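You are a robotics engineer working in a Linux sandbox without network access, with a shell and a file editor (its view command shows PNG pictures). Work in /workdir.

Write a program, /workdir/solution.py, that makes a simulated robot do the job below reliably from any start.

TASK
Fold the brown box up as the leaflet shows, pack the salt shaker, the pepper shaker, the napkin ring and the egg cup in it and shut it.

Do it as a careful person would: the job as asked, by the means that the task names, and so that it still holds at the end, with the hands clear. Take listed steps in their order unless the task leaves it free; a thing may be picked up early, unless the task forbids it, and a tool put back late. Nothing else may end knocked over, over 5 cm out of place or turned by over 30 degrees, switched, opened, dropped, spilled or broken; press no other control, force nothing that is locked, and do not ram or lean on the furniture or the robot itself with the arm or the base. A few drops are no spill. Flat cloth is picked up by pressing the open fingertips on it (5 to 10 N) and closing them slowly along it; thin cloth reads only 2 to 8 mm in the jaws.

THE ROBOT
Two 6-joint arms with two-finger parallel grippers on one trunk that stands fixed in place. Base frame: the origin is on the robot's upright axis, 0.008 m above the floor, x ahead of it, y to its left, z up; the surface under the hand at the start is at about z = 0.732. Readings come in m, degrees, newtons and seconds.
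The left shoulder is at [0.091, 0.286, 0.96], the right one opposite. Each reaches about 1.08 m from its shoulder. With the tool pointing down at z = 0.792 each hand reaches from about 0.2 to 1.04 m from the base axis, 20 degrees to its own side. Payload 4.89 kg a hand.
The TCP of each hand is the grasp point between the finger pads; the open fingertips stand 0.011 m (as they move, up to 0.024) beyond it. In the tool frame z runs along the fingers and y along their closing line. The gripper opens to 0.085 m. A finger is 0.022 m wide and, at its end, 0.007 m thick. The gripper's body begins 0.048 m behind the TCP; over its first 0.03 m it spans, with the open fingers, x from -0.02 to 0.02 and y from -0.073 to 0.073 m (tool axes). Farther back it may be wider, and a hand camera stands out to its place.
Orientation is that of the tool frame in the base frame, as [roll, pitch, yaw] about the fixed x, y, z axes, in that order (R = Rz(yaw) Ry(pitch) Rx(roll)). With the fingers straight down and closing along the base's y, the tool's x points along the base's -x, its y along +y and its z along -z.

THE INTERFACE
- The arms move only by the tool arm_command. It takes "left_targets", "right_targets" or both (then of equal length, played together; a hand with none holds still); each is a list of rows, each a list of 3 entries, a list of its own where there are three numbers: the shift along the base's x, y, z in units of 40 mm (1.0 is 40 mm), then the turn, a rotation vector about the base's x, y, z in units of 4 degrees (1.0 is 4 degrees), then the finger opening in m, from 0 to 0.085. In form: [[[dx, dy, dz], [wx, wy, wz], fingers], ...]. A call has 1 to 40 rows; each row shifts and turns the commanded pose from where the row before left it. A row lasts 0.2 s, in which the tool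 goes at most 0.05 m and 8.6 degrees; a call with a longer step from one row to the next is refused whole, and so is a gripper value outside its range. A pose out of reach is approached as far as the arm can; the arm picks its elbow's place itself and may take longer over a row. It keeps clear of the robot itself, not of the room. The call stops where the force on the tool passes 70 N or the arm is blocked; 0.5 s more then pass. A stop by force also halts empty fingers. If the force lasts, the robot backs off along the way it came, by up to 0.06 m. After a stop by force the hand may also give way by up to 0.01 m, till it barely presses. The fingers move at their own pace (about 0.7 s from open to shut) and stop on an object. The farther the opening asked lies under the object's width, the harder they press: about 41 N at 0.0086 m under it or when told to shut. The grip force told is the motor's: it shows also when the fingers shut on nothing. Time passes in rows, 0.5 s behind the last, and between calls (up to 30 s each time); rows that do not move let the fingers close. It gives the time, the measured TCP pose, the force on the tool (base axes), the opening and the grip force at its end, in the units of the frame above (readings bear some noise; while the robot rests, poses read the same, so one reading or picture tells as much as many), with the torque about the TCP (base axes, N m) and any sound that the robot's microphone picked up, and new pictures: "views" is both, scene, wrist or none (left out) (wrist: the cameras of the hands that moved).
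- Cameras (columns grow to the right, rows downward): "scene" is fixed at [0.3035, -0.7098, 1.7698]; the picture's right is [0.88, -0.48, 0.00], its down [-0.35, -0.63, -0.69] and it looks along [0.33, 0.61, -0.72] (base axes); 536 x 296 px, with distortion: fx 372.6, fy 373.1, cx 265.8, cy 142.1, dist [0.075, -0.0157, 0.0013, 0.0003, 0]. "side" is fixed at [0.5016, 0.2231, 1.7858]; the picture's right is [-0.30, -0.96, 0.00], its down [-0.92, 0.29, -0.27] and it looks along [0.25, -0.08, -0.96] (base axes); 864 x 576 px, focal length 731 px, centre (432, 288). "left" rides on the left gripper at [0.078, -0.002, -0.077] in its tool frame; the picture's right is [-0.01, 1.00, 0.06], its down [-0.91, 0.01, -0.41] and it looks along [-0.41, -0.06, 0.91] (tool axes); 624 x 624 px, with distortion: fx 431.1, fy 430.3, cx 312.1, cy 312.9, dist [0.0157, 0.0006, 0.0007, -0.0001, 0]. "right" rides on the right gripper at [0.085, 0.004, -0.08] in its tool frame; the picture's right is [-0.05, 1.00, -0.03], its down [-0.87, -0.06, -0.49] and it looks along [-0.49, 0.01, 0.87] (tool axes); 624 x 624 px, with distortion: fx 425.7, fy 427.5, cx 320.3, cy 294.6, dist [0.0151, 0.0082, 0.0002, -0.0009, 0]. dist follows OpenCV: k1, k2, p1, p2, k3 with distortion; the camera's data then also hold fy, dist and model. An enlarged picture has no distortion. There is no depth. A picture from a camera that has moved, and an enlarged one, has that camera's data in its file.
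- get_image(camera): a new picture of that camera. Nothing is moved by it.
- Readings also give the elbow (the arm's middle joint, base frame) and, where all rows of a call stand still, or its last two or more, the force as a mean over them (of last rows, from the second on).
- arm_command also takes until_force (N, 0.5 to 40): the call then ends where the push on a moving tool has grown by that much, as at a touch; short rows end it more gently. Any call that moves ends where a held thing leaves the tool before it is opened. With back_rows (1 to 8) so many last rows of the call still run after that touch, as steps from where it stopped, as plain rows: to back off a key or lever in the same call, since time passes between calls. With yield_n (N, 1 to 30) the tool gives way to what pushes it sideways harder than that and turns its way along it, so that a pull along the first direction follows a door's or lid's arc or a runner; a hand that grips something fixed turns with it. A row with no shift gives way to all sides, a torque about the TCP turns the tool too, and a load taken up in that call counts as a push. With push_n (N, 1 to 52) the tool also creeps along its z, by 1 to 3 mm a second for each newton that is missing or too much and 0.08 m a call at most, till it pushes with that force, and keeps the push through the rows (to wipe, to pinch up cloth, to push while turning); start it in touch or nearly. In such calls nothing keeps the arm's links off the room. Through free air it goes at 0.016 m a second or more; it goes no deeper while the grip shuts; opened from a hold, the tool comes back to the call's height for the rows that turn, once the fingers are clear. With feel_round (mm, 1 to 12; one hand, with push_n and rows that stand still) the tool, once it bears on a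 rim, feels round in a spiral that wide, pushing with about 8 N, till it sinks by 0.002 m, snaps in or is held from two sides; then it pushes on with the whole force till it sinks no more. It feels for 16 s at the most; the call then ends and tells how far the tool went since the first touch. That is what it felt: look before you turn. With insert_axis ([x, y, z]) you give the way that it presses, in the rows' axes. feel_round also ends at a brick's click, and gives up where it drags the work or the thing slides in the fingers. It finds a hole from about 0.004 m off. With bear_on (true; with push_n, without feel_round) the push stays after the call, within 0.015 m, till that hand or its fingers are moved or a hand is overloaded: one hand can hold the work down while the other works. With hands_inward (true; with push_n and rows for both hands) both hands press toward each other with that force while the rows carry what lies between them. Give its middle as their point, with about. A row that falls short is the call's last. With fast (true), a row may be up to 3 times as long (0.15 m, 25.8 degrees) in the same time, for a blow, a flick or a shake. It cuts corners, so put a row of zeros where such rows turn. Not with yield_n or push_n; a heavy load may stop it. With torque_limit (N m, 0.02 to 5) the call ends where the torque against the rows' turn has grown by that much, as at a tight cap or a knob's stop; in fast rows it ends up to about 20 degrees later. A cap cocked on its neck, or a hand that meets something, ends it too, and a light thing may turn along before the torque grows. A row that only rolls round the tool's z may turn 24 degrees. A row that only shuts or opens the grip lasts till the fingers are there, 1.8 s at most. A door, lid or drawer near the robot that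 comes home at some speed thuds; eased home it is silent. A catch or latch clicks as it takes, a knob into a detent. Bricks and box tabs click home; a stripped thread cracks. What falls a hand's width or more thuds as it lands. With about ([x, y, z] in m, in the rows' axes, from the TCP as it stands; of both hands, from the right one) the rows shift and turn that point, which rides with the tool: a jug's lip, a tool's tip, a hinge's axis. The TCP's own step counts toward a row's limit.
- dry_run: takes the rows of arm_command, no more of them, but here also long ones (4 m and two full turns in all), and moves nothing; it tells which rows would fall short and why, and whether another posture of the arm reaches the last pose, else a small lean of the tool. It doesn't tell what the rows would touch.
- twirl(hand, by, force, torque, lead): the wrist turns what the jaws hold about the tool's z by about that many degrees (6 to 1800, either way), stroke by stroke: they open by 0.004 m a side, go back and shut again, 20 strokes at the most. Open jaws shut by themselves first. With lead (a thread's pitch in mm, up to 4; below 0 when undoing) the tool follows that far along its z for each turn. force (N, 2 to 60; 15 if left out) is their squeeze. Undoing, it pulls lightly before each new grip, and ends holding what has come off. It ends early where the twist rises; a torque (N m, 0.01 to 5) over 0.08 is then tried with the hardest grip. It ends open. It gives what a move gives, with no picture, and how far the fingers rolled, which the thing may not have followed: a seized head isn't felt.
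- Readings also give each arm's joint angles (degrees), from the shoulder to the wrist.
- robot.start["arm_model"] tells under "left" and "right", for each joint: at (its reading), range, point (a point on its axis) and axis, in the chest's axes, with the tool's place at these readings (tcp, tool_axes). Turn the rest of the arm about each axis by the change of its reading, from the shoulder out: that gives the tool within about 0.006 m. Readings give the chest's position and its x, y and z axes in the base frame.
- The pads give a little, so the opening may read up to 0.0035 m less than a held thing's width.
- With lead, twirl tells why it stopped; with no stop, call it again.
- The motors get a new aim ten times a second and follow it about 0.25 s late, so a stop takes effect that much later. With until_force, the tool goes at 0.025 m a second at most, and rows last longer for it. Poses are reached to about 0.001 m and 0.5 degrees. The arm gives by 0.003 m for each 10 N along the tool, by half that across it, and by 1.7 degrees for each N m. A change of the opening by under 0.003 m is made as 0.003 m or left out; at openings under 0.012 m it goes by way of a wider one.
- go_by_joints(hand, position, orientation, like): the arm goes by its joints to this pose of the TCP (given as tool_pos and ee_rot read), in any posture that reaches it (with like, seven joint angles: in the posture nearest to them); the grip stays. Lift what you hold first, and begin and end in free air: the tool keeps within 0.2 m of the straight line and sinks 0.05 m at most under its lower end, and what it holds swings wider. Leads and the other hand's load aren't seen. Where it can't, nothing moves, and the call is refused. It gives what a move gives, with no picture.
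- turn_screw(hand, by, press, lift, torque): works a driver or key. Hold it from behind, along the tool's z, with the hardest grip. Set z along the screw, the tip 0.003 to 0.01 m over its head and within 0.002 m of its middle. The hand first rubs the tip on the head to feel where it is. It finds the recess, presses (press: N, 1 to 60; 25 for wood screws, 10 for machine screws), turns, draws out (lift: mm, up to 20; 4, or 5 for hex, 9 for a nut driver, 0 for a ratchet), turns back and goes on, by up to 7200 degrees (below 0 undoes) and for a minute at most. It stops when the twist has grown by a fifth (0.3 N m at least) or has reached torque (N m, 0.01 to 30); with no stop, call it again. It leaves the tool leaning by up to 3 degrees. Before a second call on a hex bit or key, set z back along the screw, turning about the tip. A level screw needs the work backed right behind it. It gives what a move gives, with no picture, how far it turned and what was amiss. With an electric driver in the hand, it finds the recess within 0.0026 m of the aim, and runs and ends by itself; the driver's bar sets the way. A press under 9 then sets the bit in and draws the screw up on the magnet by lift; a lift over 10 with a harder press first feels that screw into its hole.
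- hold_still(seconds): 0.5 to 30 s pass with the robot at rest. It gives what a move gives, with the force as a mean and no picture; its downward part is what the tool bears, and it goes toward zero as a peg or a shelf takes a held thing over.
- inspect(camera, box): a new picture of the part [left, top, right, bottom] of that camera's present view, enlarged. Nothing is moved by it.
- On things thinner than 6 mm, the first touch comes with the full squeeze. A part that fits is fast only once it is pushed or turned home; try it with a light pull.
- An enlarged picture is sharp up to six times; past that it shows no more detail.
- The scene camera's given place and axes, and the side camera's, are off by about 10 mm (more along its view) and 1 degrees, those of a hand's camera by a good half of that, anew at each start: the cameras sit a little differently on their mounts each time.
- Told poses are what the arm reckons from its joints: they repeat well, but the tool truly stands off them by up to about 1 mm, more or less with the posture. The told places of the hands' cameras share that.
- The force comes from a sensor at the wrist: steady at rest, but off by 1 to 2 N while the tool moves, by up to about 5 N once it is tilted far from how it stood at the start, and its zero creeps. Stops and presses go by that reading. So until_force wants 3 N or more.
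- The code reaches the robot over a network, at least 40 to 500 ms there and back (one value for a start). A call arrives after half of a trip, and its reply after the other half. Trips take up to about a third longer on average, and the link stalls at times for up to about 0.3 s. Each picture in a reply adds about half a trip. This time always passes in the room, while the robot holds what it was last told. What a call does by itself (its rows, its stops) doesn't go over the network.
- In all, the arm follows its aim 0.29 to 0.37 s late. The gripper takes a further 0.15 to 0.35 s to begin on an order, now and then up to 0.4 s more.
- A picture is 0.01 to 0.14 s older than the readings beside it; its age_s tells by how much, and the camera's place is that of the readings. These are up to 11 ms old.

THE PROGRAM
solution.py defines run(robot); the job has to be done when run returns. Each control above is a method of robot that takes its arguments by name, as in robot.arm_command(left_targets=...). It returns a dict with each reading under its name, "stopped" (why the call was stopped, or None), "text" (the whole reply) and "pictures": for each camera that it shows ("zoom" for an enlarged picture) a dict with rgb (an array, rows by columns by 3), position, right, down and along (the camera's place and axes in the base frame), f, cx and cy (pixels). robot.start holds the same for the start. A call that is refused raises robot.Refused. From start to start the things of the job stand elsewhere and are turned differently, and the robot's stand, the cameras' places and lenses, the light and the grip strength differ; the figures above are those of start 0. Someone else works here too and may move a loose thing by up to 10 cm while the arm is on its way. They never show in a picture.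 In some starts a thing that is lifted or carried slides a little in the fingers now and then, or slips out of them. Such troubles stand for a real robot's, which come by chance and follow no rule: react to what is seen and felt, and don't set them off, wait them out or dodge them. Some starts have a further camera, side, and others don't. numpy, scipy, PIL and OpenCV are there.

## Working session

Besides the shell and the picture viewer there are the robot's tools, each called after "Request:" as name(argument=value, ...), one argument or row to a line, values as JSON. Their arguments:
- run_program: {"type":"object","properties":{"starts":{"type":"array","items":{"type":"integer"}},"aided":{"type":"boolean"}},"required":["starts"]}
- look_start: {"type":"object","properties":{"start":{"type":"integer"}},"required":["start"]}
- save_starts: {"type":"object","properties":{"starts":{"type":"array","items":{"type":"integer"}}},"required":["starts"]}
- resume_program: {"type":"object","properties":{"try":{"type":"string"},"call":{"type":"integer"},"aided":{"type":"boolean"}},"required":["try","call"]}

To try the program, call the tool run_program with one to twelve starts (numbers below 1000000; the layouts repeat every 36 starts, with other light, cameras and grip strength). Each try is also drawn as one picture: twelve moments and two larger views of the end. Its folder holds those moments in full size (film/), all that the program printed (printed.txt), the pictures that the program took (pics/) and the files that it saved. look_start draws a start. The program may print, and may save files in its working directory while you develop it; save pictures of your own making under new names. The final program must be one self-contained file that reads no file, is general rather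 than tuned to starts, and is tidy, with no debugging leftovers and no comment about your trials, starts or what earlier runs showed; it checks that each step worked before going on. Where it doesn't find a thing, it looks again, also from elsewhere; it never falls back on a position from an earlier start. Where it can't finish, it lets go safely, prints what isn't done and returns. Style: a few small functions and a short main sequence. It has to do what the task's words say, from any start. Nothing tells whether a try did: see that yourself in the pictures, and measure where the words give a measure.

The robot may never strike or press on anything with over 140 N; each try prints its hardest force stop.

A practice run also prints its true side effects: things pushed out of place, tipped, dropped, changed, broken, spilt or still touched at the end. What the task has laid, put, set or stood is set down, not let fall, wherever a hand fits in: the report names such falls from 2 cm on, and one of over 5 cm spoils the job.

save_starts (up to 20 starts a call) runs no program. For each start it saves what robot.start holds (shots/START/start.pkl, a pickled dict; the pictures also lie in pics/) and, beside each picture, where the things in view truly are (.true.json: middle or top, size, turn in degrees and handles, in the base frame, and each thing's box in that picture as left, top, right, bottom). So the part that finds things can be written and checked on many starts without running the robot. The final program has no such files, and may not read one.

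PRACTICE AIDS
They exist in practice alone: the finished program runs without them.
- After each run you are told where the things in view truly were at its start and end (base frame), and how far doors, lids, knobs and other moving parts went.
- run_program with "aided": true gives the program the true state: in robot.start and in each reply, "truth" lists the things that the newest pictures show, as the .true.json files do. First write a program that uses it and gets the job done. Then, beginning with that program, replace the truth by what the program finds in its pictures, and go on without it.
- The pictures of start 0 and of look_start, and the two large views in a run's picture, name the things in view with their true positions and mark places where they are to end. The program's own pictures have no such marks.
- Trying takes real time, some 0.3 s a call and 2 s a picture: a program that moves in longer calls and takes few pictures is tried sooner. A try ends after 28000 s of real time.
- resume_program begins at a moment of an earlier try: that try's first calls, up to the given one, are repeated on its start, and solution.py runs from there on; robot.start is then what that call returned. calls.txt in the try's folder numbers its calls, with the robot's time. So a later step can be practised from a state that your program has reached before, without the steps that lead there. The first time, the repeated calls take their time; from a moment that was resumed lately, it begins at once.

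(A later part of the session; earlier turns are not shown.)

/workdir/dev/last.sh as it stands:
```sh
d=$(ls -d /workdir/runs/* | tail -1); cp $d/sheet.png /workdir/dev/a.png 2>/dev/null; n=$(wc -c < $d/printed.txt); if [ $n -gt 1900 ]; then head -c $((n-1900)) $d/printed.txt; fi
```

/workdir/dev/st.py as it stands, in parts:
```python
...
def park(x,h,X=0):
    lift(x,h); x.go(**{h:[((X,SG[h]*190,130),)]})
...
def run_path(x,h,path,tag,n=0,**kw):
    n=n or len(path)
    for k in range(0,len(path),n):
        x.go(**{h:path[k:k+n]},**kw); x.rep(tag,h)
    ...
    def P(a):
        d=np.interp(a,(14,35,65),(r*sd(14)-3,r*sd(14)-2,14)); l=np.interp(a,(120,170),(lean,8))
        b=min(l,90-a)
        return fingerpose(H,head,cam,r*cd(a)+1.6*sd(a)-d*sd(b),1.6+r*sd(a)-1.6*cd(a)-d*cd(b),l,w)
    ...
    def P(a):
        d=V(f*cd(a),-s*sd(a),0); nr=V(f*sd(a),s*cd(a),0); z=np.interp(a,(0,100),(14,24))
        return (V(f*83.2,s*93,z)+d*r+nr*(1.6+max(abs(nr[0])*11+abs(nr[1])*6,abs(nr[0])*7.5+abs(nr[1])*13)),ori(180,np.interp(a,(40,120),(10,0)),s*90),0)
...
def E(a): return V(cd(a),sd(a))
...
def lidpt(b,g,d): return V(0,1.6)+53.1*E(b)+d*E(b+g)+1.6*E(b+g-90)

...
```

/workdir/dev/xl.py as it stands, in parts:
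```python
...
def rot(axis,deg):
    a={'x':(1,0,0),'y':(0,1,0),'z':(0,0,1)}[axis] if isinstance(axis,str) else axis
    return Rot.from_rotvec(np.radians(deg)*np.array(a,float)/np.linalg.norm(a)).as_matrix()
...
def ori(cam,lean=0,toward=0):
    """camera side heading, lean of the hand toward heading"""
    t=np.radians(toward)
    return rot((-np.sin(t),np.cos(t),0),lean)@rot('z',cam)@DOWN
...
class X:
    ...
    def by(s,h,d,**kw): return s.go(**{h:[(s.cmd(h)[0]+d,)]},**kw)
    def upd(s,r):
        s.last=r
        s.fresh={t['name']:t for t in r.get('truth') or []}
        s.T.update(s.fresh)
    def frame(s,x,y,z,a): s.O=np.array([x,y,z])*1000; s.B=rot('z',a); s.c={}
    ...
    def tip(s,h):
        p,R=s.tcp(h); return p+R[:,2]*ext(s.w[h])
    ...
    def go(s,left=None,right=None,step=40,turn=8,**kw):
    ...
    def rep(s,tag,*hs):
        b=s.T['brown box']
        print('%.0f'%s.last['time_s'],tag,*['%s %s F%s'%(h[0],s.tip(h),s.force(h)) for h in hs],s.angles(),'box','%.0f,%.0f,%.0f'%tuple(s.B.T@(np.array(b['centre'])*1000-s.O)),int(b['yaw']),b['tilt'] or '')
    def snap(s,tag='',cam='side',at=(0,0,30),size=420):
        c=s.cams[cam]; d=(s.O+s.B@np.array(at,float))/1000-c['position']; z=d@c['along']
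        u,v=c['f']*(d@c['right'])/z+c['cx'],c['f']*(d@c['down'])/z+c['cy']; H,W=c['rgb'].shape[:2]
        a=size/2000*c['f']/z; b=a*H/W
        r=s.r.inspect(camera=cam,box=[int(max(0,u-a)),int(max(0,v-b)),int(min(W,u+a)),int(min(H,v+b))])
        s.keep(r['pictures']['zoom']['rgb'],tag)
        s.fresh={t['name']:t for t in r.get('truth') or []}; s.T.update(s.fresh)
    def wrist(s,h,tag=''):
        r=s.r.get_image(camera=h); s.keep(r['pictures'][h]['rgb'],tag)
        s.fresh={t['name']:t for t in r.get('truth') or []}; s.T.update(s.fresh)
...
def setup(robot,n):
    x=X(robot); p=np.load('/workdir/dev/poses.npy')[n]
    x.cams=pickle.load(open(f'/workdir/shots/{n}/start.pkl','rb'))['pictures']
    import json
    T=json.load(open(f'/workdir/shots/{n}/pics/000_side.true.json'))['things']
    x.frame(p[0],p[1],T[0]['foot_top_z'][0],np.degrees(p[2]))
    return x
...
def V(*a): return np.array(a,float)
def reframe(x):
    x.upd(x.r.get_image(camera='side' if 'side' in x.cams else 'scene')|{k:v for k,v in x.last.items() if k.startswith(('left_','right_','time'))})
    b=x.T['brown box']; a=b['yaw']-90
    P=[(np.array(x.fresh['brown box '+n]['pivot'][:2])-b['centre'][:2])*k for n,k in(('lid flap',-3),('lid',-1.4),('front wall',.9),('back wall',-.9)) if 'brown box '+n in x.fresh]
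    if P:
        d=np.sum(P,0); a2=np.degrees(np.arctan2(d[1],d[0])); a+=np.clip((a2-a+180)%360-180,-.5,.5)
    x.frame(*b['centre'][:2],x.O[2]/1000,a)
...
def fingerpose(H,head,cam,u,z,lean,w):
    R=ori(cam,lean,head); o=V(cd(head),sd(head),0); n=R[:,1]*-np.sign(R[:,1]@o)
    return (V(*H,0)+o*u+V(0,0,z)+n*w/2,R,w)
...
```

```bash
cd /workdir && cat >> dev/st.py <<'EOF'

def tuckpose(eps,ph,w=70,b=27,Y=0,cam=-90,up=0):
    Hh=V(-86.6,54.7); F=Hh+163*E(eps); B=F+b*E(eps-ph)+1.6*E(eps-ph+90)
    d=(F+1.6*E(eps+90)-B)@E(eps+90); l=np.degrees(np.arcsin(d/w))-eps
    return fingerpose((0,Y),0,cam,B[0],B[1]+up,l,w)
def shut(x,n=0):
    h='left'; g='right'
    Q=lambda u,z,l=15,w=70:fingerpose((0,0),180,-90,-u,z,-l,w)
    x.go(right=[Q(110,110)]); x.go(right=[Q(100,40),Q(94.5,38)],step=20); x.rep('stop',g)
    H=(-86.6,0); P=lambda u,z,l=25,w=85:fingerpose(H,180,90,u,z,l,w)
    def L(A):
        b=np.interp(A,(0,45,110),(0,45,90)); return P(*(lidpt(b,A-b,np.interp(A,(30,65,100,150),(150,145,125,50)))+3*E(A-90)),np.interp(A,(110,150),(35,25)),0)
    x.go(left=[(L(22)[0]+(-40,0,160),*L(22)[1:]),(L(22)[0]+(-40,0,0),)])
    run_path(x,h,[L(A) for A in np.linspace(22,132,22)],'shut',n and 6)
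    x.go(right=[Q(150,130,0)]); run_path(x,h,[L(A) for A in np.linspace(135,152,6)],'shut')
    x.go(right=[tuckpose(28,52,up=25)]); x.go(right=[tuckpose(28,52)],step=8); x.rep('over',g,h); x.snap('over','scene',at=(0,0,80))
    x.by(h,(-20,0,30)); x.go(left=[((-125,0,110),ori(180,20,180),85)]); x.go(left=[((-110,0,38),),((-98.5,0,36),)],step=15); x.rep('back',g,h)
    for e,p in ((28,70),(26,88),(23,100),(21,107),(17,107),(14,106),(11,104)):
        x.go(right=[tuckpose(e,p)],step=4); x.rep('tuck %d %d'%(e,p),g,h)
        if e in(21,11): x.snap('tuck','scene',at=(0,0,60),size=300); x.wrist(g)
    x.go(right=[Q(10,72,-5),Q(20,66,-10)],step=4); x.rep('in',g,h)
    for z in (60,56,53,50):
        x.go(right=[Q(25,z,-10)],step=3); x.rep('down',g,h)
    x.upd(x.r.hold_still(seconds=12))
    x.by(g,(0,0,20),step=5); x.rep('off',g,h); x.by(g,(0,0,80)); x.rep('off',g,h); x.by(h,(-20,0,0)); park(x,h); park(x,g)
    x.upd(x.r.hold_still(seconds=20)); x.snap('end'); x.snap('end','scene'); x.rep('end')
EOF
cat > solution.py <<'EOF'
import sys; sys.path.insert(0,'/workdir/dev')
from st import *
def run(robot):
    x=setup(robot,4); x.frame(.692,.005,x.O[2]/1000,1); h='left'; g='right'
    p=x.tip(h); C=V(-86.6,0,1.6)
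    run_path(x,h,[(C+rot('y',b)@(p-C),) for b in np.linspace(0,54,19)],'rock',6); x.c={}
    x.go(left=[((-100,200,200),)]); x.snap('rocked','scene'); reframe(x); x.rep('rocked')
    x.go(right=[((83.3,0,110),ori(-90),40)]); x.go(right=[((83.3,0,30),)],step=20); x.go(right=[(None,None,6)]*3); x.by(g,(-90,0,0),step=12); x.go(right=[(None,None,40)]*3); park(x,g,80); reframe(x); x.rep('shifted')
    x.go(left=[((-300,200,240),)])
    shut(x,1)
EOF
```

```text
(no output)
```

Request:
resume_program(
  try="029_start4",
  call=228,
  aided=true,
)

```text
start 4: the program ran to its end; ended at 629 s after 58 calls; force stops 0; side effects: none; picture: runs/030_start4/film.png
truly, at the start (base frame, m): brown box middle [0.668, 0.071, 0.74], turned 90.0 degrees; salt shaker middle [0.599, 0.45, 0.759], turned 166.0 degrees; brown box inside top [0.666, 0.071, 0.741], turned 90.0 degrees; pepper shaker middle [0.599, 0.343, 0.759], turned -15.0 degrees; napkin ring middle [0.729, 0.277, 0.752], turned -40.0 degrees; egg cup middle [0.785, 0.341, 0.758], turned 59.0 degrees; brown box left back ear middle [0.555, -0.047, 0.74], turned to 0.0 degrees (shut 90.0, open 0.0); brown box back wall middle [0.554, 0.071, 0.74], turned to -0.0 degrees (shut 90.0, open 0.0); brown box left side middle [0.667, -0.047, 0.74], turned to 0.0 degrees (shut 90.0, open 0.0); brown box left lid wing middle [0.443, -0.036, 0.74], turned to 0.0 degrees (shut 90.0, open 0.0); brown box lid middle [0.446, 0.072, 0.74], turned to 0.0 degrees (shut 90.0, open 0.0); brown box right back ear middle [0.556, 0.189, 0.74], turned to 0.0 degrees (shut 90.0, open 0.0); brown box left front ear middle [0.78, -0.047, 0.74], turned to -0.0 degrees (shut 90.0, open 0.0); brown box right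 lid wing middle [0.443, 0.179, 0.74], turned to 0.0 degrees (shut 90.0, open 0.0); brown box lid flap middle [0.343, 0.072, 0.74], turned to 0.0 degrees (shut 90.0, open 0.0); brown box right side middle [0.668, 0.189, 0.74], turned to 0.0 degrees (shut 90.0, open 0.0)
truly, at the end (base frame, m): brown box middle [0.617, 0.003, 0.74], turned 91.0 degrees; salt shaker middle [0.599, 0.45, 0.759], turned 166.0 degrees; brown box inside top [0.616, 0.003, 0.742], turned 91.0 degrees; pepper shaker middle [0.599, 0.343, 0.759], turned -15.0 degrees; napkin ring middle [0.729, 0.277, 0.752], turned -40.0 degrees; egg cup middle [0.785, 0.341, 0.758], turned 59.0 degrees; brown box right side middle [0.616, 0.095, 0.767], turned to 89.8 degrees (shut 90.0, open 0.0); brown box right lid wing middle [0.611, 0.089, 0.769], turned to 92.5 degrees (shut 90.0, open 0.0); brown box left side middle [0.619, -0.089, 0.767], turned to 89.7 degrees (shut 90.0, open 0.0); brown box left lid wing middle [0.615, -0.083, 0.769], turned to 94.4 degrees (shut 90.0, open 0.0); brown box right back ear middle [0.533, 0.064, 0.767], turned to 89.5 degrees (shut 90.0, open 0.0); brown box left back ear middle [0.535, -0.061, 0.767], turned to 89.6 degrees (shut 90.0, open 0.0); brown box lid middle [0.61, 0.003, 0.79], turned to 94.6 degrees (shut 90.0, open 0.0); brown box back wall middle [0.53, 0.001, 0.767], turned to 87.8 degrees (shut 90.0, open 0.0); brown box wall top middle [0.701, 0.005, 0.794], turned to 80.5 degrees (shut 90.0, open 0.0); brown box lid flap middle [0.693, 0.005, 0.764], turned to 85.2 degrees (shut 90.0, open 0.0)
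truly, parts that move: brown box left back ear turns from 90 (shut) to 0 (open) degrees: 0 at the start, 0 to 90 on the way, 89.6 at the end; brown box back wall turns from 90 (shut) to 0 (open) degrees: -0 at the start, -0 to 90.5 on the way, 87.8 at the end; brown box left side turns from 90 (shut) to 0 (open) degrees: 0 at the start, 0 to 89.7 on the way, 89.7 at the end; brown box left lid wing turns from 90 (shut) to 0 (open) degrees: 0 at the start, 0 to 159 on the way, 94.4 at the end; brown box lid turns from 90 (shut) to 0 (open) degrees: 0 at the start, -1.7 to 94.6 on the way, 94.6 at the end; brown box right back ear turns from 90 (shut) to 0 (open) degrees: 0 at the start, 0 to 90 on the way, 89.5 at the end; brown box left front ear turns from 90 (shut) to 0 (open) degrees: -0 at the start, -0 to 89.6 on the way, 89.6 at the end; brown box right lid wing turns from 90 (shut) to 0 (open) degrees: 0 at the start, 0 to 158.6 on the way, 92.5 at the end
5 -1.2] rlw=92 box -0,-1,2 91 
510 rock l [-162.4   43.7   98.3] F[-1.7  1.1 -1. ]  box -0,-1,2 91 
512 rocked lfe=90 box 0,0,2 91 
530 shifted fw=90 iw=99 wt=81 box 0,0,2 91 
539 stop r [128.   -1.4  29.6] F[ 0.6 -0.3 -0.6] bw=26 wt=80 box -5,1,2 91 
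544 shut l [-225.     0.2  147. ] F[-0.5  0.  -0.5] l=1 box -4,1,2 91 
546 shut l [-135.3   -0.4  184.6] F[-1.  -0.4 -0.4] l=4 box -4,1,2 92 
548 shut l [-52.9  -0.1 158. ] F[-1.5 -0.2  1. ] bw=90 lbe=90 l=21 box -4,1,2 91 
550 shut l [-39.2   0.5 115.1] F[-1.4  0.4  1.9] l=42 box -4,1,2 91 
553 shut l [-44.9   0.2  82.7] F[-0.3  0.8  2.2] l=59 rbe=90 box -2,1,2 91 
557 over r [ 48.9  -1.4 119.2] F[6.9 0.5 6.5] l [-47.    0.4  79.7] F[-7.5  0.6 -4.4] l=60 box -1,1,2 91 
564 back r [ 47.9  -1.2 116.5] F[-0.8  0.7  0.8] l [-98.5   0.5  35.5] F[-0.8  0.1  0. ]  box 1,1,2 91 
565 tuck 28 70 r [ 43.7  -0.9 111.6] F[0.7 0.5 0.9] l [-98.9   0.6  35.5] F[-1.5 -0.5  0. ] l=61 lf=66 box -1,1,2 91 
567 tuck 26 88 r [ 38.9  -0.9 103.3] F[ 1.9 -0.4  1.3] l [-99.    0.7  35.5] F[-2.8 -0.1 -0.1] l=63 lf=82 box -1,1,2 91 
568 tuck 23 100 r [37.1 -0.9 94.2] F[ 2.8 -0.6  1.4] l [-99.3   0.7  35.5] F[-3.4  0.1  0.2] l=66 lf=92 box -1,1,2 91 
570 tuck 21 107 r [35.  -1.3 89.2] F[ 3.  -0.2  2.6] l [-100.     0.6   35.4] F[-5.2 -0.1 -0.1] bw=88 l=69 lf=96 box -1,1,2 91 
572 tuck 17 107 r [36.7 -1.1 80.6] F[2.8 0.3 1. ] l [-99.6   0.6  35.4] F[-3.7  0.4 -0.4] l=74 lf=98 box 0,1,2 91 
573 tuck 14 106 r [38.1 -0.6 74.3] F[ 2.2 -0.8  0.7] l [-98.9   0.9  35.3] F[-3.6 -0.  -0.3] bw=87 lbe=89 l=77 lf=97 box 0,1,2 91 
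575 tuck 11 104 r [40.1 -0.9 67.9] F[ 2.7 -0.2  0.5] l [-98.9   0.8  35.3] F[-3.5 -0.  -0.5] l=81 lf=95 rbe=89 box 1,1,2 91 
578 in r [53.9 -1.3 73.1] F[-1.1  0.1  1.9] l [-98.4   0.7  35.4] F[-0.7  0.  -0.1] l=86 lf=91 box 13,1,2 91 
579 down r [59.5 -1.3 67.3] F[-1.3  0.9  1.8] l [-98.4   0.7  35.4] F[-0.7 -0.1 -0.2] bw=88 lbe=90 l=90 lf=89 rbe=90 box 17,1,2 91 
581 down r [59.7 -1.5 63.5] F[0.5 0.8 2.3] l [-98.4   0.7  35.4] F[-0.7  0.   0.3] llw=94 l=92 lf=88 box 17,1,2 91 
582 down r [59.1 -1.4 59.8] F[0.5 0.8 1.8] l [-98.4   0.7  35.4] F[-0.6  0.   0. ] l=94 lf=86 box 16,1,2 91 
584 down r [59.2 -1.4 58.1] F[-0.1  0.4  4.1] l [-98.5   0.7  35.4] F[-0.4 -0.1 -0.2] lf=85 box 16,1,2 91 
598 off r [59.4 -0.9 76.7] F[-0.1  0.6  0.1] l [-98.4   0.7  35.4] F[-0.8 -0.4  0.1] l=95 box 16,1,2 91 
599 off r [ 58.9  -1.2 156.6] F[-0.1  0.6  0.2] l [-98.4   0.7  35.4] F[-0.8 -0.1 -0.4]  box 16,1,2 91 
628 end ls=90 box 16,1,2 91
```

```bash
cd /workdir && sh dev/last.sh
```

```text
505 rock l [-215.    43.1   26.3] F[-1.1  1.1 -1.5] bw=25 lbe=87 llw=95 ls=89 l=-1 lf=57 rbe=86 rlw=95 rs=90 wt=82 box -4,-1,27 91 17
507 rock l [-197.5   43.5   64.3] F[-1.6  1.6 -1.3] rlw=93 box -0,-1,3 91 1
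509 rock l [-168.2   43.4   94.8] F[-1.4  1.5 -1.2] rlw=92 box -0,-1,2 91 
510 rock l [-162.4   43.7   98.3] F[-1.7  1.1 -1. ]  box -0,-1,2 91 
512 rocked lfe=90 box 0,0,2 91 
530 shifted fw=90 iw=99 wt=81 box 0,0,2 91 
539 stop r [128.   -1.4  29.6] F[ 0.6 -0.3 -0.6] bw=26 wt=80 box -5,1,2 91 
544 shut l [-225.     0.2  147. ] F[-0.5  0.  -0.5] l=1 box -4,1,2 91 
546 shut l [-135.3   -0.4  184.6] F[-1.  -0.4 -0.4] l=4 box -4,1,2 92 
548 shut l [-52.9  -0.1 158. ] F[-1.5 -0.2  1. ] bw=90 lbe=90 l=21 box -4,1,2 91 
550 shut l [-39.2   0.5 115.1] F[-1.4  0.4  1.9] l=42 box -4,1,2 91 
553 shut l [-44.9   0.2  82.7] F[-0.3  0.8  2.2] l=59 r
```

View /workdir/dev/a.png

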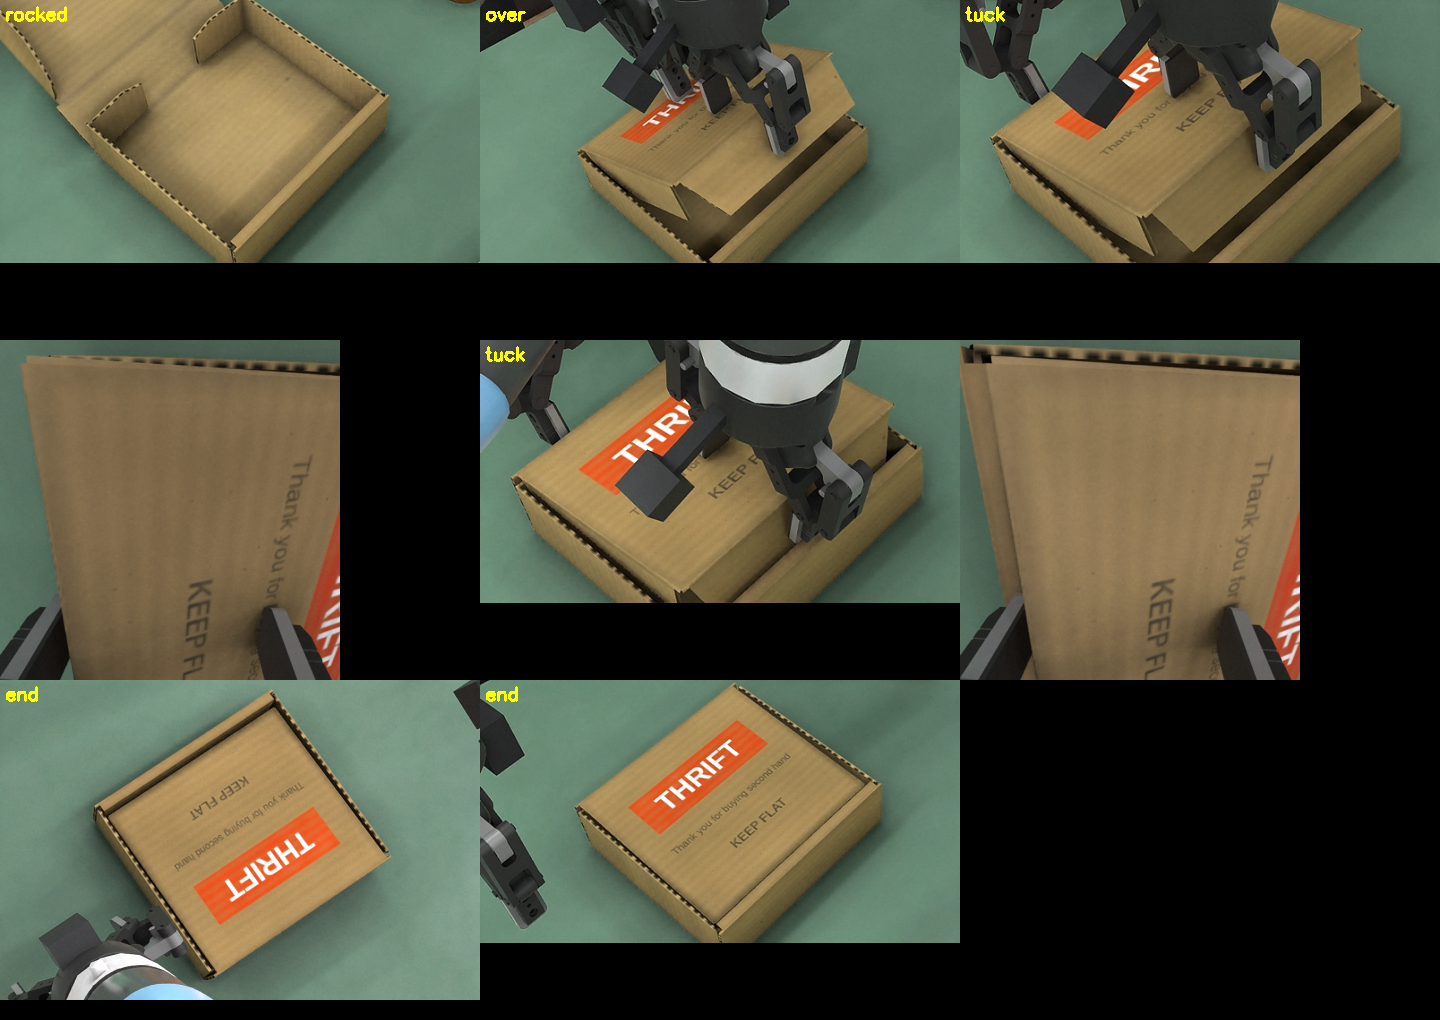

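```bash
cd /workdir
cat dev/map.py; cat dev/geo.py; python -c "
import pickle,json,numpy as np
s=pickle.load(open('shots/0/start.pkl','rb')); print(s.keys()); print(s['arm_model']); print({k:(v if k!='rgb' else v.shape) for k,v in s['pictures']['left'].items()})
T=json.load(open('shots/0/pics/000_side.true.json')); print([t for t in T['things'] if not t['name'].startswith('brown box ')])
import cv2
ims=[cv2.resize(cv2.imread(f'shots/{n}/pics/000_left.png'),(400,400),interpolation=cv2.INTER_AREA) for n in range(12)]
cv2.imwrite('dev/a.png',np.vstack([np.hstack(ims[i:i+4]) for i in range(0,12,4)]))
"
```

```text
import pickle, json, numpy as np, cv2
def proj(c,P):
    d=P-c['position']; w=d@c['along']; x=(d@c['right'])/w; y=(d@c['down'])/w
    if 'dist' in c:
        k1,k2,p1,p2,k3=c['dist']; r=np.minimum(x*x+y*y,2); g=1+k1*r+k2*r*r
        x,y=x*g+2*p1*x*y+p2*(r+2*x*x),y*g+p1*(r+2*y*y)+2*p2*x*y
    return (c['f']*x+c['cx']).astype('f'),(c.get('fy',c['f'])*y+c['cy']).astype('f')
S=200
Y,X=np.meshgrid(.95-np.arange(1.6*S)/S,1.3-np.arange(1.15*S)/S)
ims=[]
for i in range(36):
    s=pickle.load(open(f'shots/{i}/start.pkl','rb'))['pictures']
    P=np.dstack([X,Y,X*0+.74]); out=np.zeros(X.shape+(3,),np.uint8)
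    for n in('scene','side'):
        c=s[n]; u,v=proj(c,P); H,W=c['rgb'].shape[:2]; m=(u>0)&(v>0)&(u<W-1)&(v<H-1)
        out[m]=cv2.remap(cv2.GaussianBlur(c['rgb'],(0,0),1),u,v,cv2.INTER_LINEAR)[m]
    for x in(.4,.6,.8,1.): out[int((1.3-x)*S),::3]=255
    for y in(-.4,-.2,0,.2,.4,.6): out[::3,int((.95-y)*S)]=(255,255,0) if y==0 else 255
    cv2.putText(out,str(i),(3,18),0,.6,(255,0,0),2); ims.append(out)
cv2.imwrite('dev/a.png',np.vstack([np.hstack(ims[i:i+6]) for i in range(0,36,6)])[...,::-1])
import pickle, json, glob, numpy as np, cv2
from scipy.optimize import least_squares
obs=[];poses=[]
for i in range(36):
    T={}
    for f in glob.glob(f'shots/{i}/pics/*.true.json'):
        for t in json.load(open(f))['things']: T[t['name']]=t
    b=T['brown box']; poses.append([*b['centre'][:2],np.radians(b['yaw']-90)])
    for n,t in T.items():
        if n.startswith('brown box'):
            for k in('centre','pivot'):
                if k in t: obs.append((i,n[10:]+' '+k,np.array(t[k][:2])))
            if 'handles' in t: obs.append((i,n[10:]+' handle',np.array(t['handles'][0][:2])))
poses=np.array(poses)
def R(a): return np.array([[np.cos(a),-np.sin(a)],[np.sin(a),np.cos(a)]])
names=sorted({o[1] for o in obs})
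for it in range(10):
    L={n:np.array([R(-poses[i,2])@(p-poses[i,:2]) for i,m,p in obs if m==n]) for n in names}
    M={n:L[n].mean(0) for n in names}
    a=np.arctan2(-M['lid flap pivot'][1],-M['lid flap pivot'][0])
    M={n:R(-a)@M[n] for n in M}
    for i in range(36):
        o=[(M[m],p) for j,m,p in obs if j==i]
        poses[i]=least_squares(lambda x:np.concatenate([R(x[2])@m+x[:2]-p for m,p in o]),poses[i]).x
for n in names: print(n,len(L[n]),np.round(M[n]*1000,1),np.round(L[n].std(0)*1000,1))
np.save('dev/poses.npy',poses)
def proj(c,P):
    d=P-c['position']; w=d@c['along']
    return (c['f']*(d@c['right'])/w+c['cx']).astype('f'),(c['f']*(d@c['down'])/w+c['cy']).astype('f')
z=pickle.load(open('runs/003_start5/zooms.pkl','rb'))
S=3.2
X,Y=np.meshgrid(np.arange(-380*S,230*S)/S/1000,-np.arange(-180*S,180*S)/S/1000)
P=np.dstack([np.dstack([X,Y])@R(poses[5,2]).T+poses[5,:2],X*0+0.747])
out=np.zeros(X.shape+(3,),np.uint8)
for c in [z['blank'],z['b1'],z['b2']]:
    u,v=proj(c,P); m=(u>0)&(v>0)&(u<863)&(v<575)
    out[m]=cv2.remap(c['rgb'],u,v,cv2.INTER_CUBIC)[m]
out=np.clip(out*1.6,0,255).astype(np.uint8)
for n in names:
    cv2.circle(out,(int((M[n][0]*1000+380)*S),int((180-M[n][1]*1000)*S)),3,(255,0,0) if 'pivot' in n else (0,0,255),-1)
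cv2.imwrite('dev/a.png',out[...,::-1])
dict_keys(['stopped', 'text', 'time_s', 'left_tool_pos', 'left_ee_rot', 'left_force', 'left_moment', 'left_width', 'left_gripper_force', 'left_joint angles', 'left_elbow', 'right_tool_pos', 'right_ee_rot', 'right_force', 'right_moment', 'right_width', 'right_gripper_force', 'right_joint angles', 'right_elbow', 'chest position', 'chest axes', 'pictures', 'arm_model'])
{'left': {'at': [-13.02, -20.0, 0.0, 118.26, 98.35, 89.99, -13.0], 'range': [[-170.0, 170.0], [-95.0, 112.0], [0.0, 0.0], [2.0, 164.0], [-66.0, 273.0], [-170.0, 170.0], [-175.0, 175.0]], 'point': [[0.06, 0.42, 0.0], [0.0911, 0.2855, 0.0], [0.0911, 0.2855, 0.0], [-0.08, 0.3804, 0.3994], [0.2979, 0.4678, 0.343], [0.3265, 0.3441, 0.343], [0.4241, 0.3666, 0.2432]], 'axis': [[0.0, 0.0, -1.0], [-0.2252, 0.9743, 0.0], [0.0, 0.0, 0.0], [-0.2252, 0.9743, 0.0], [0.2252, -0.9743, 0.0], [0.9743, 0.2252, 0.0014], [-0.0014, -0.0002, 1.0]], 'slides': [False, False, False, False, False, False, False], 'tcp': [0.4243, 0.3666, 0.1011], 'tool_axes': [[-1.0, -0.0003, -0.0014], [-0.0003, 1.0, 0.0002], [0.0014, 0.0002, -1.0]]}, 'right': {'at': [22.4, 15.29, 0.0, 89.01, 104.25, 89.98, 22.4], 'range': [[-170.0, 170.0], [-95.0, 112.0], [0.0, 0.0], [2.0, 164.0], [-66.0, 273.0], [-170.0, 170.0], [-175.0, 175.0]], 'point': [[0.06, -0.42, 0.0], [0.0074, -0.2924, 0.0], [0.0074, -0.2924, 0.0], [0.161, -0.3708, 0.4099], [0.5122, -0.2261, 0.3131], [0.4638, -0.1086, 0.3131], [0.5561, -0.0705, 0.213]], 'axis': [[0.0, 0.0, 1.0], [-0.3811, 0.9246, 0.0], [0.0, 0.0, 0.0], [-0.3811, 0.9246, 0.0], [0.3811, -0.9246, 0.0], [-0.9246, -0.3811, 0.0009], [-0.001, -0.0001, -1.0]], 'slides': [False, False, False, False, False, False, False], 'tcp': [0.556, -0.0706, 0.071], 'tool_axes': [[-1.0, 0.0001, 0.001], [0.0001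, 1.0, -0.0001], [-0.001, -0.0001, -1.0]]}}
{'position': array([0.3456, 0.3646, 1.138 ]), 'right': array([ 0.015 ,  0.9978, -0.0644]), 'down': array([0.912 , 0.0127, 0.4099]), 'along': array([ 0.4099, -0.065 , -0.9098]), 'f': 431.1, 'cx': 312.1, 'cy': 312.9, 'fy': 430.3, 'dist': array([ 0.0157,  0.0006,  0.0007, -0.0001,  0.    ]), 'model': 'radial', 'age_s': 0.034, 'rgb': (624, 624, 3)}
[{'name': 'brown box', 'centre': [0.678, 0.05, 0.733], 'size': [0.183, 0.173, 0.003], 'yaw': 131.0, 'tilt': 0, 'foot_top_z': [0.732, 0.735], 'box': [421, 252, 588, 419]}, {'name': 'salt shaker', 'centre': [0.945, 0.232, 0.752], 'size': [0.044, 0.041, 0.041], 'yaw': 50.0, 'tilt': 0, 'foot_top_z': [0.732, 0.773], 'box': [320, 184, 350, 217]}, {'name': 'pepper shaker', 'centre': [1.005, 0.279, 0.752], 'size': [0.044, 0.041, 0.041], 'yaw': -73.0, 'tilt': 0, 'foot_top_z': [0.732, 0.773], 'box': [280, 158, 310, 191]}, {'name': 'napkin ring', 'centre': [0.899, 0.373, 0.746], 'size': [0.045, 0.043, 0.027], 'yaw': 93.0, 'tilt': 0, 'foot_top_z': [0.732, 0.759], 'box': [235, 239, 269, 273]}, {'name': 'egg cup', 'centre': [0.862, 0.454, 0.751], 'size': [0.042, 0.04, 0.038], 'yaw': 172.0, 'tilt': 0, 'foot_top_z': [0.732, 0.77], 'box': [184, 276, 218, 307]}]
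```

View /workdir/dev/a.png

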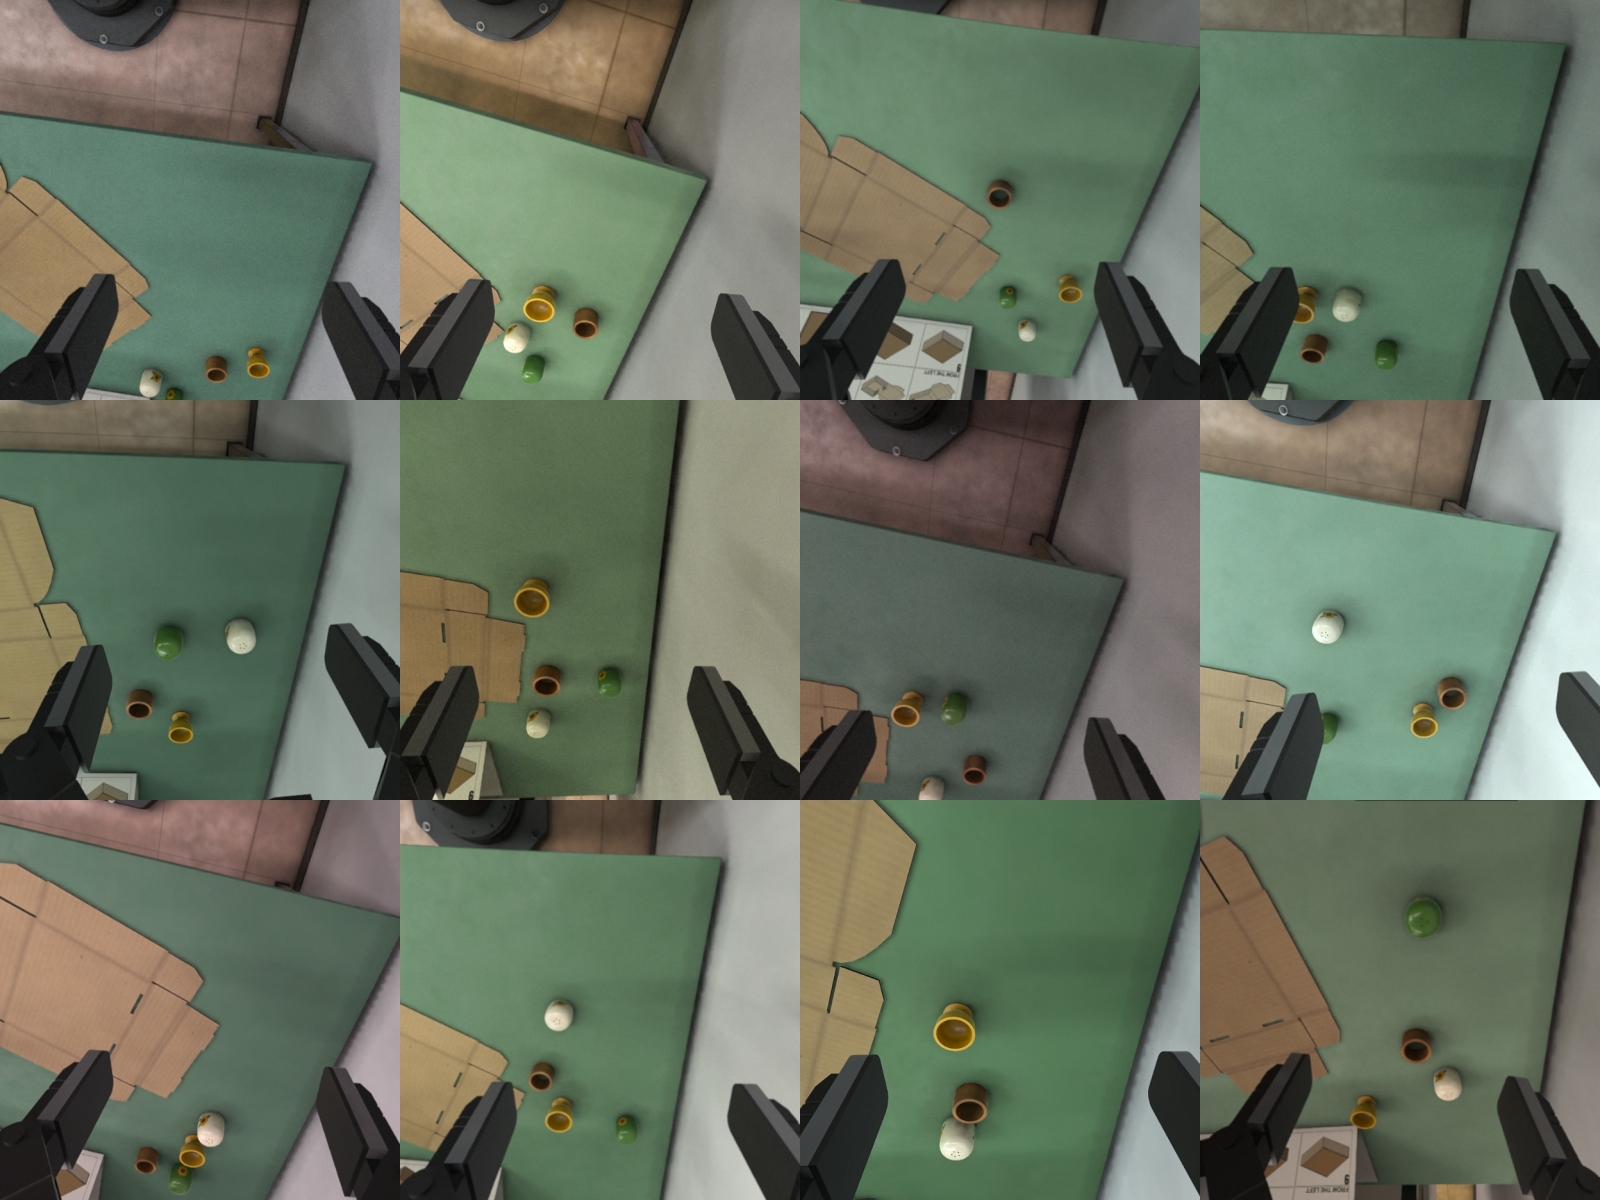

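```bash
cd /workdir && cat > dev/kin.py <<'EOF'
import pickle, json, glob, numpy as np, cv2
from scipy.spatial.transform import Rotation as Rot
from scipy.optimize import least_squares
AM=pickle.load(open('/workdir/shots/0/start.pkl','rb'))['arm_model']
def fk(h,q):
    m=AM[h]; R=np.eye(3); t=np.array([0,0,.96]); P=[];A=[]
    for p,a,d in zip(np.array(m['point']),np.array(m['axis']),np.radians(np.array(q)-m['at'])):
        P.append(R@p+t); A.append(R@a); r=Rot.from_rotvec(a*d).as_matrix(); t=t+R@(p-r@p); R=R@r
    return R@m['tcp']+t,R@np.array(m['tool_axes']).T,np.array(P),np.array(A)
def ik(h,p,R,q0=None):
    m=AM[h]; I=[0,1,3,4,5,6]; rg=np.array(m['range'])[I]; full=lambda v:np.insert(v,2,0)
    def f(v):
        a,B,*_=fk(h,full(v)); return np.r_[a-p,.2*Rot.from_matrix(B@R.T).as_rotvec()]
    r=least_squares(f,np.clip(np.array(m['at'] if q0 is None else q0)[I],rg[:,0]+.01,rg[:,1]-.01),bounds=rg.T,x_scale=50,max_nfev=60)
    return full(r.x),np.linalg.norm(r.fun)*1000
def truth(n):
    T={}
    for f in glob.glob(f'/workdir/shots/{n}/pics/*.true.json'):
        for t in json.load(open(f))['things']: T[t['name']]=t
    return T
def proj(c,P):
    d=P-c['position']; w=d@c['along']; x=(d@c['right'])/w; y=(d@c['down'])/w
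    if 'dist' in c:
        k1,k2,p1,p2,k3=c['dist']; r=np.minimum(x*x+y*y,2); g=1+k1*r+k2*r*r
        x,y=x*g+2*p1*x*y+p2*(r+2*x*x),y*g+p1*(r+2*y*y)+2*p2*x*y
    return (c['f']*x+c['cx']).astype('f'),(c.get('fy',c['f'])*y+c['cy']).astype('f')
EOF
cat > dev/t.py <<'EOF'
from kin import *
S=400
Y,X=np.meshgrid(1.05-np.arange(.9*S)/S,1.3-np.arange(1.2*S)/S)
rows=[]
for z in (None,-.008):
    ims=[]
    for i in (0,1,6,7):
        c=pickle.load(open(f'/workdir/shots/{i}/start.pkl','rb'))['pictures']['left']
        u,v=proj(c,np.dstack([X,Y,X*0+(z or truth(i)['brown box']['foot_top_z'][0])])); out=cv2.remap(c['rgb'],u,v,1)
        for x in(.4,.6,.8,1.): out[int((1.3-x)*S),::3]=255
        for y in(.2,.4,.6,.8,1): out[::3,int((1.05-y)*S)]=255
        ims.append(out)
    rows.append(np.hstack(ims))
cv2.imwrite('/workdir/dev/a.png',np.vstack(rows)[...,::-1])
np.set_printoptions(precision=3,suppress=True,linewidth=200)
M=[];mod=set()
for i in range(36):
    s=pickle.load(open(f'/workdir/shots/{i}/start.pkl','rb'))
    for h in('left','right'):
        c=s['pictures'][h]; R=Rot.from_euler('xyz',s[h+'_ee_rot'],degrees=True).as_matrix(); mod.add((c.get('model'),c['rgb'].shape))
        M.append([*R.T@(c['position']-s[h+'_tool_pos']),*R.T@c['along'],(R.T@c['right'])[0],c['f'],c.get('dist',[0])[0],*s[h+'_tool_pos'],s[h+'_ee_rot'][2]%360,*s['arm_model'][h]['point'][0],s['chest position'][2]])
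M=np.array(M); print(mod)
for k in (0,1): print(M[k::2].min(0)); print(M[k::2].max(0))
EOF
cd dev && python t.py
```

```text
{('radial', (624, 624, 3))}
[  0.075  -0.007  -0.08   -0.507  -0.069   0.86   -0.09  396.     -0.03    0.323   0.233   0.966 179.9     0.06    0.42    0.      0.96 ]
[  0.086   0.006  -0.073  -0.352   0.069   0.935   0.115 505.      0.049   0.607   0.655   1.085 180.2     0.06    0.42    0.      0.96 ]
[  0.076  -0.008  -0.08   -0.506  -0.064   0.862  -0.114 412.5    -0.03    0.468  -0.157   0.975 179.8     0.06   -0.42    0.      0.96 ]
[  0.087   0.005  -0.073  -0.349   0.066   0.935   0.112 519.8     0.046   0.681   0.088   1.08  180.2     0.06   -0.42    0.      0.96 ]
```

View /workdir/dev/a.png

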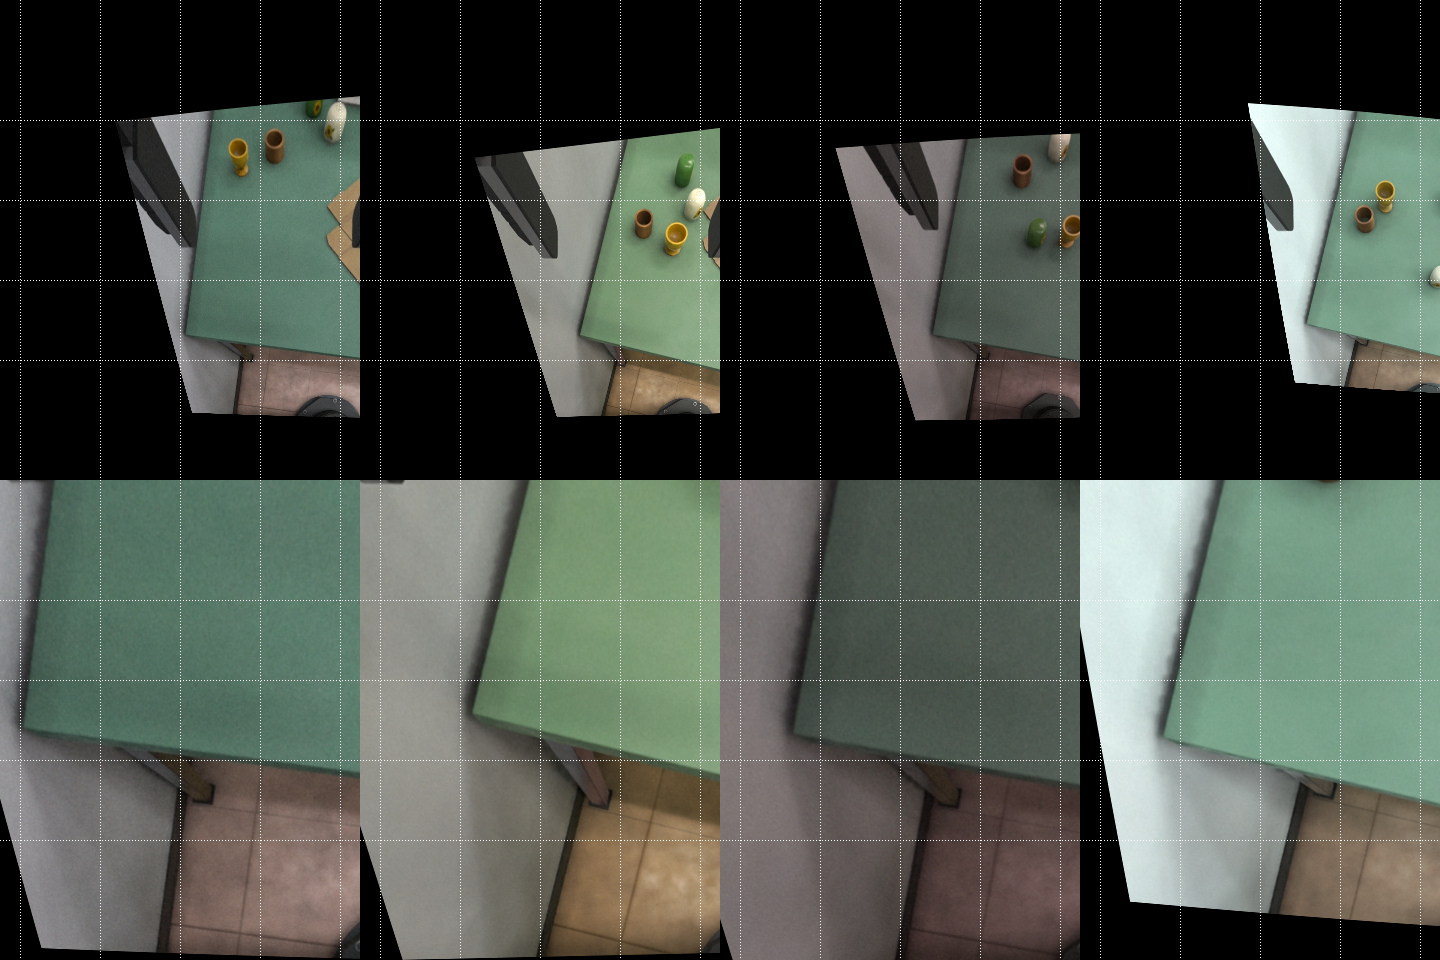

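```bash
cd /workdir
cat > dev/t.py <<'EOF'
from kin import *
np.set_printoptions(precision=2,suppress=True,linewidth=200)
poses=np.load('poses.npy'); D={}; crops={}
names=['salt shaker','pepper shaker','napkin ring','egg cup']
for i in range(36):
    s=pickle.load(open(f'/workdir/shots/{i}/start.pkl','rb')); T=truth(i); z=T['brown box']['foot_top_z'][0]
    for h in('left','right','side'):
        c=s['pictures'][h]; im=np.log(cv2.GaussianBlur(c['rgb'].astype('f'),(0,0),1.2)+4); F=np.dstack([im[...,0]-im[...,1],im[...,2]-im[...,1],im[...,1]])
        G=F.reshape(-1,3); g=G[(G[:,0]<-.05)&(G[:,2]>3.8)]; tab=np.median(g,0); D.setdefault('table',[]).append(tab)
        H,W=F.shape[:2]
        def at(p):
            u,v=proj(c,np.array(p)); return (F[int(v),int(u)]-tab,int(u),int(v)) if 40<u<W-40 and 40<v<H-40 and (h=='side' or v<380 or 220<u<420) else (None,0,0)
        card=at(T['brown box']['centre'])[0]
        if card is not None: D.setdefault('card',[]).append(card)
        for n in names:
            f,u,v=at(T[n]['centre'])
            if f is not None and h=='left':
                D.setdefault(n,[]).append(f); crops.setdefault(n,[]).append(c['rgb'][v-40:v+40,u-40:u+40])
for k,v in D.items(): print(k,len(v),*np.percentile(v,[0,10,50,90,100],axis=0))
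cv2.imwrite('a.png',np.vstack([np.hstack((crops[n]*2)[k:k+14]) for n in names for k in(0,14)])[...,::-1])
for n in names: S=np.array([truth(i)[n]['size'] for i in range(36)])*1000; print(n,S.min(0),S.max(0),(S/S[:,2:]).mean(0),(S/S[:,2:]).std(0))
EOF
cd dev && python t.py
```

```text
table 108 [-0.43 -0.34  4.49] [-0.3  -0.26  4.58] [-0.23 -0.19  4.74] [-0.14 -0.08  4.97] [-0.07  0.03  5.17]
napkin ring 27 [ 0.03 -0.61 -1.66] [ 0.11 -0.5  -1.51] [ 0.53 -0.3  -1.04] [ 0.64 -0.02 -0.56] [ 0.72  0.02 -0.41]
egg cup 20 [ 0.37 -1.38 -0.65] [ 0.4  -1.34 -0.6 ] [ 0.46 -0.76 -0.39] [ 0.56 -0.43 -0.09] [ 0.61 -0.22  0.12]
card 68 [ 0.24 -0.28 -0.24] [ 0.33 -0.19 -0.11] [ 0.38 -0.1   0.05] [ 0.45 -0.01  0.18] [0.5  0.03 0.28]
salt shaker 19 [ 0.09 -0.11  0.06] [ 0.2  -0.01  0.2 ] [0.24 0.03 0.42] [0.3  0.12 0.61] [0.33 0.18 0.68]
pepper shaker 23 [-0.37 -0.83 -0.55] [-0.28 -0.64 -0.52] [-0.16 -0.5  -0.3 ] [-0.02 -0.24  0.02] [ 0.06 -0.15  0.09]
salt shaker [39. 37. 37.] [45. 43. 42.] [1.06 1.01 1.  ] [0.01 0.01 0.  ]
pepper shaker [39. 37. 37.] [45. 43. 42.] [1.06 1.01 1.  ] [0.01 0.01 0.  ]
napkin ring [41. 39. 26.] [47. 45. 30.] [1.58 1.5  1.  ] [0.11 0.1  0.  ]
egg cup [42. 39. 36.] [49. 46. 42.] [1.17 1.11 1.  ] [0.07 0.07 0.  ]
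```

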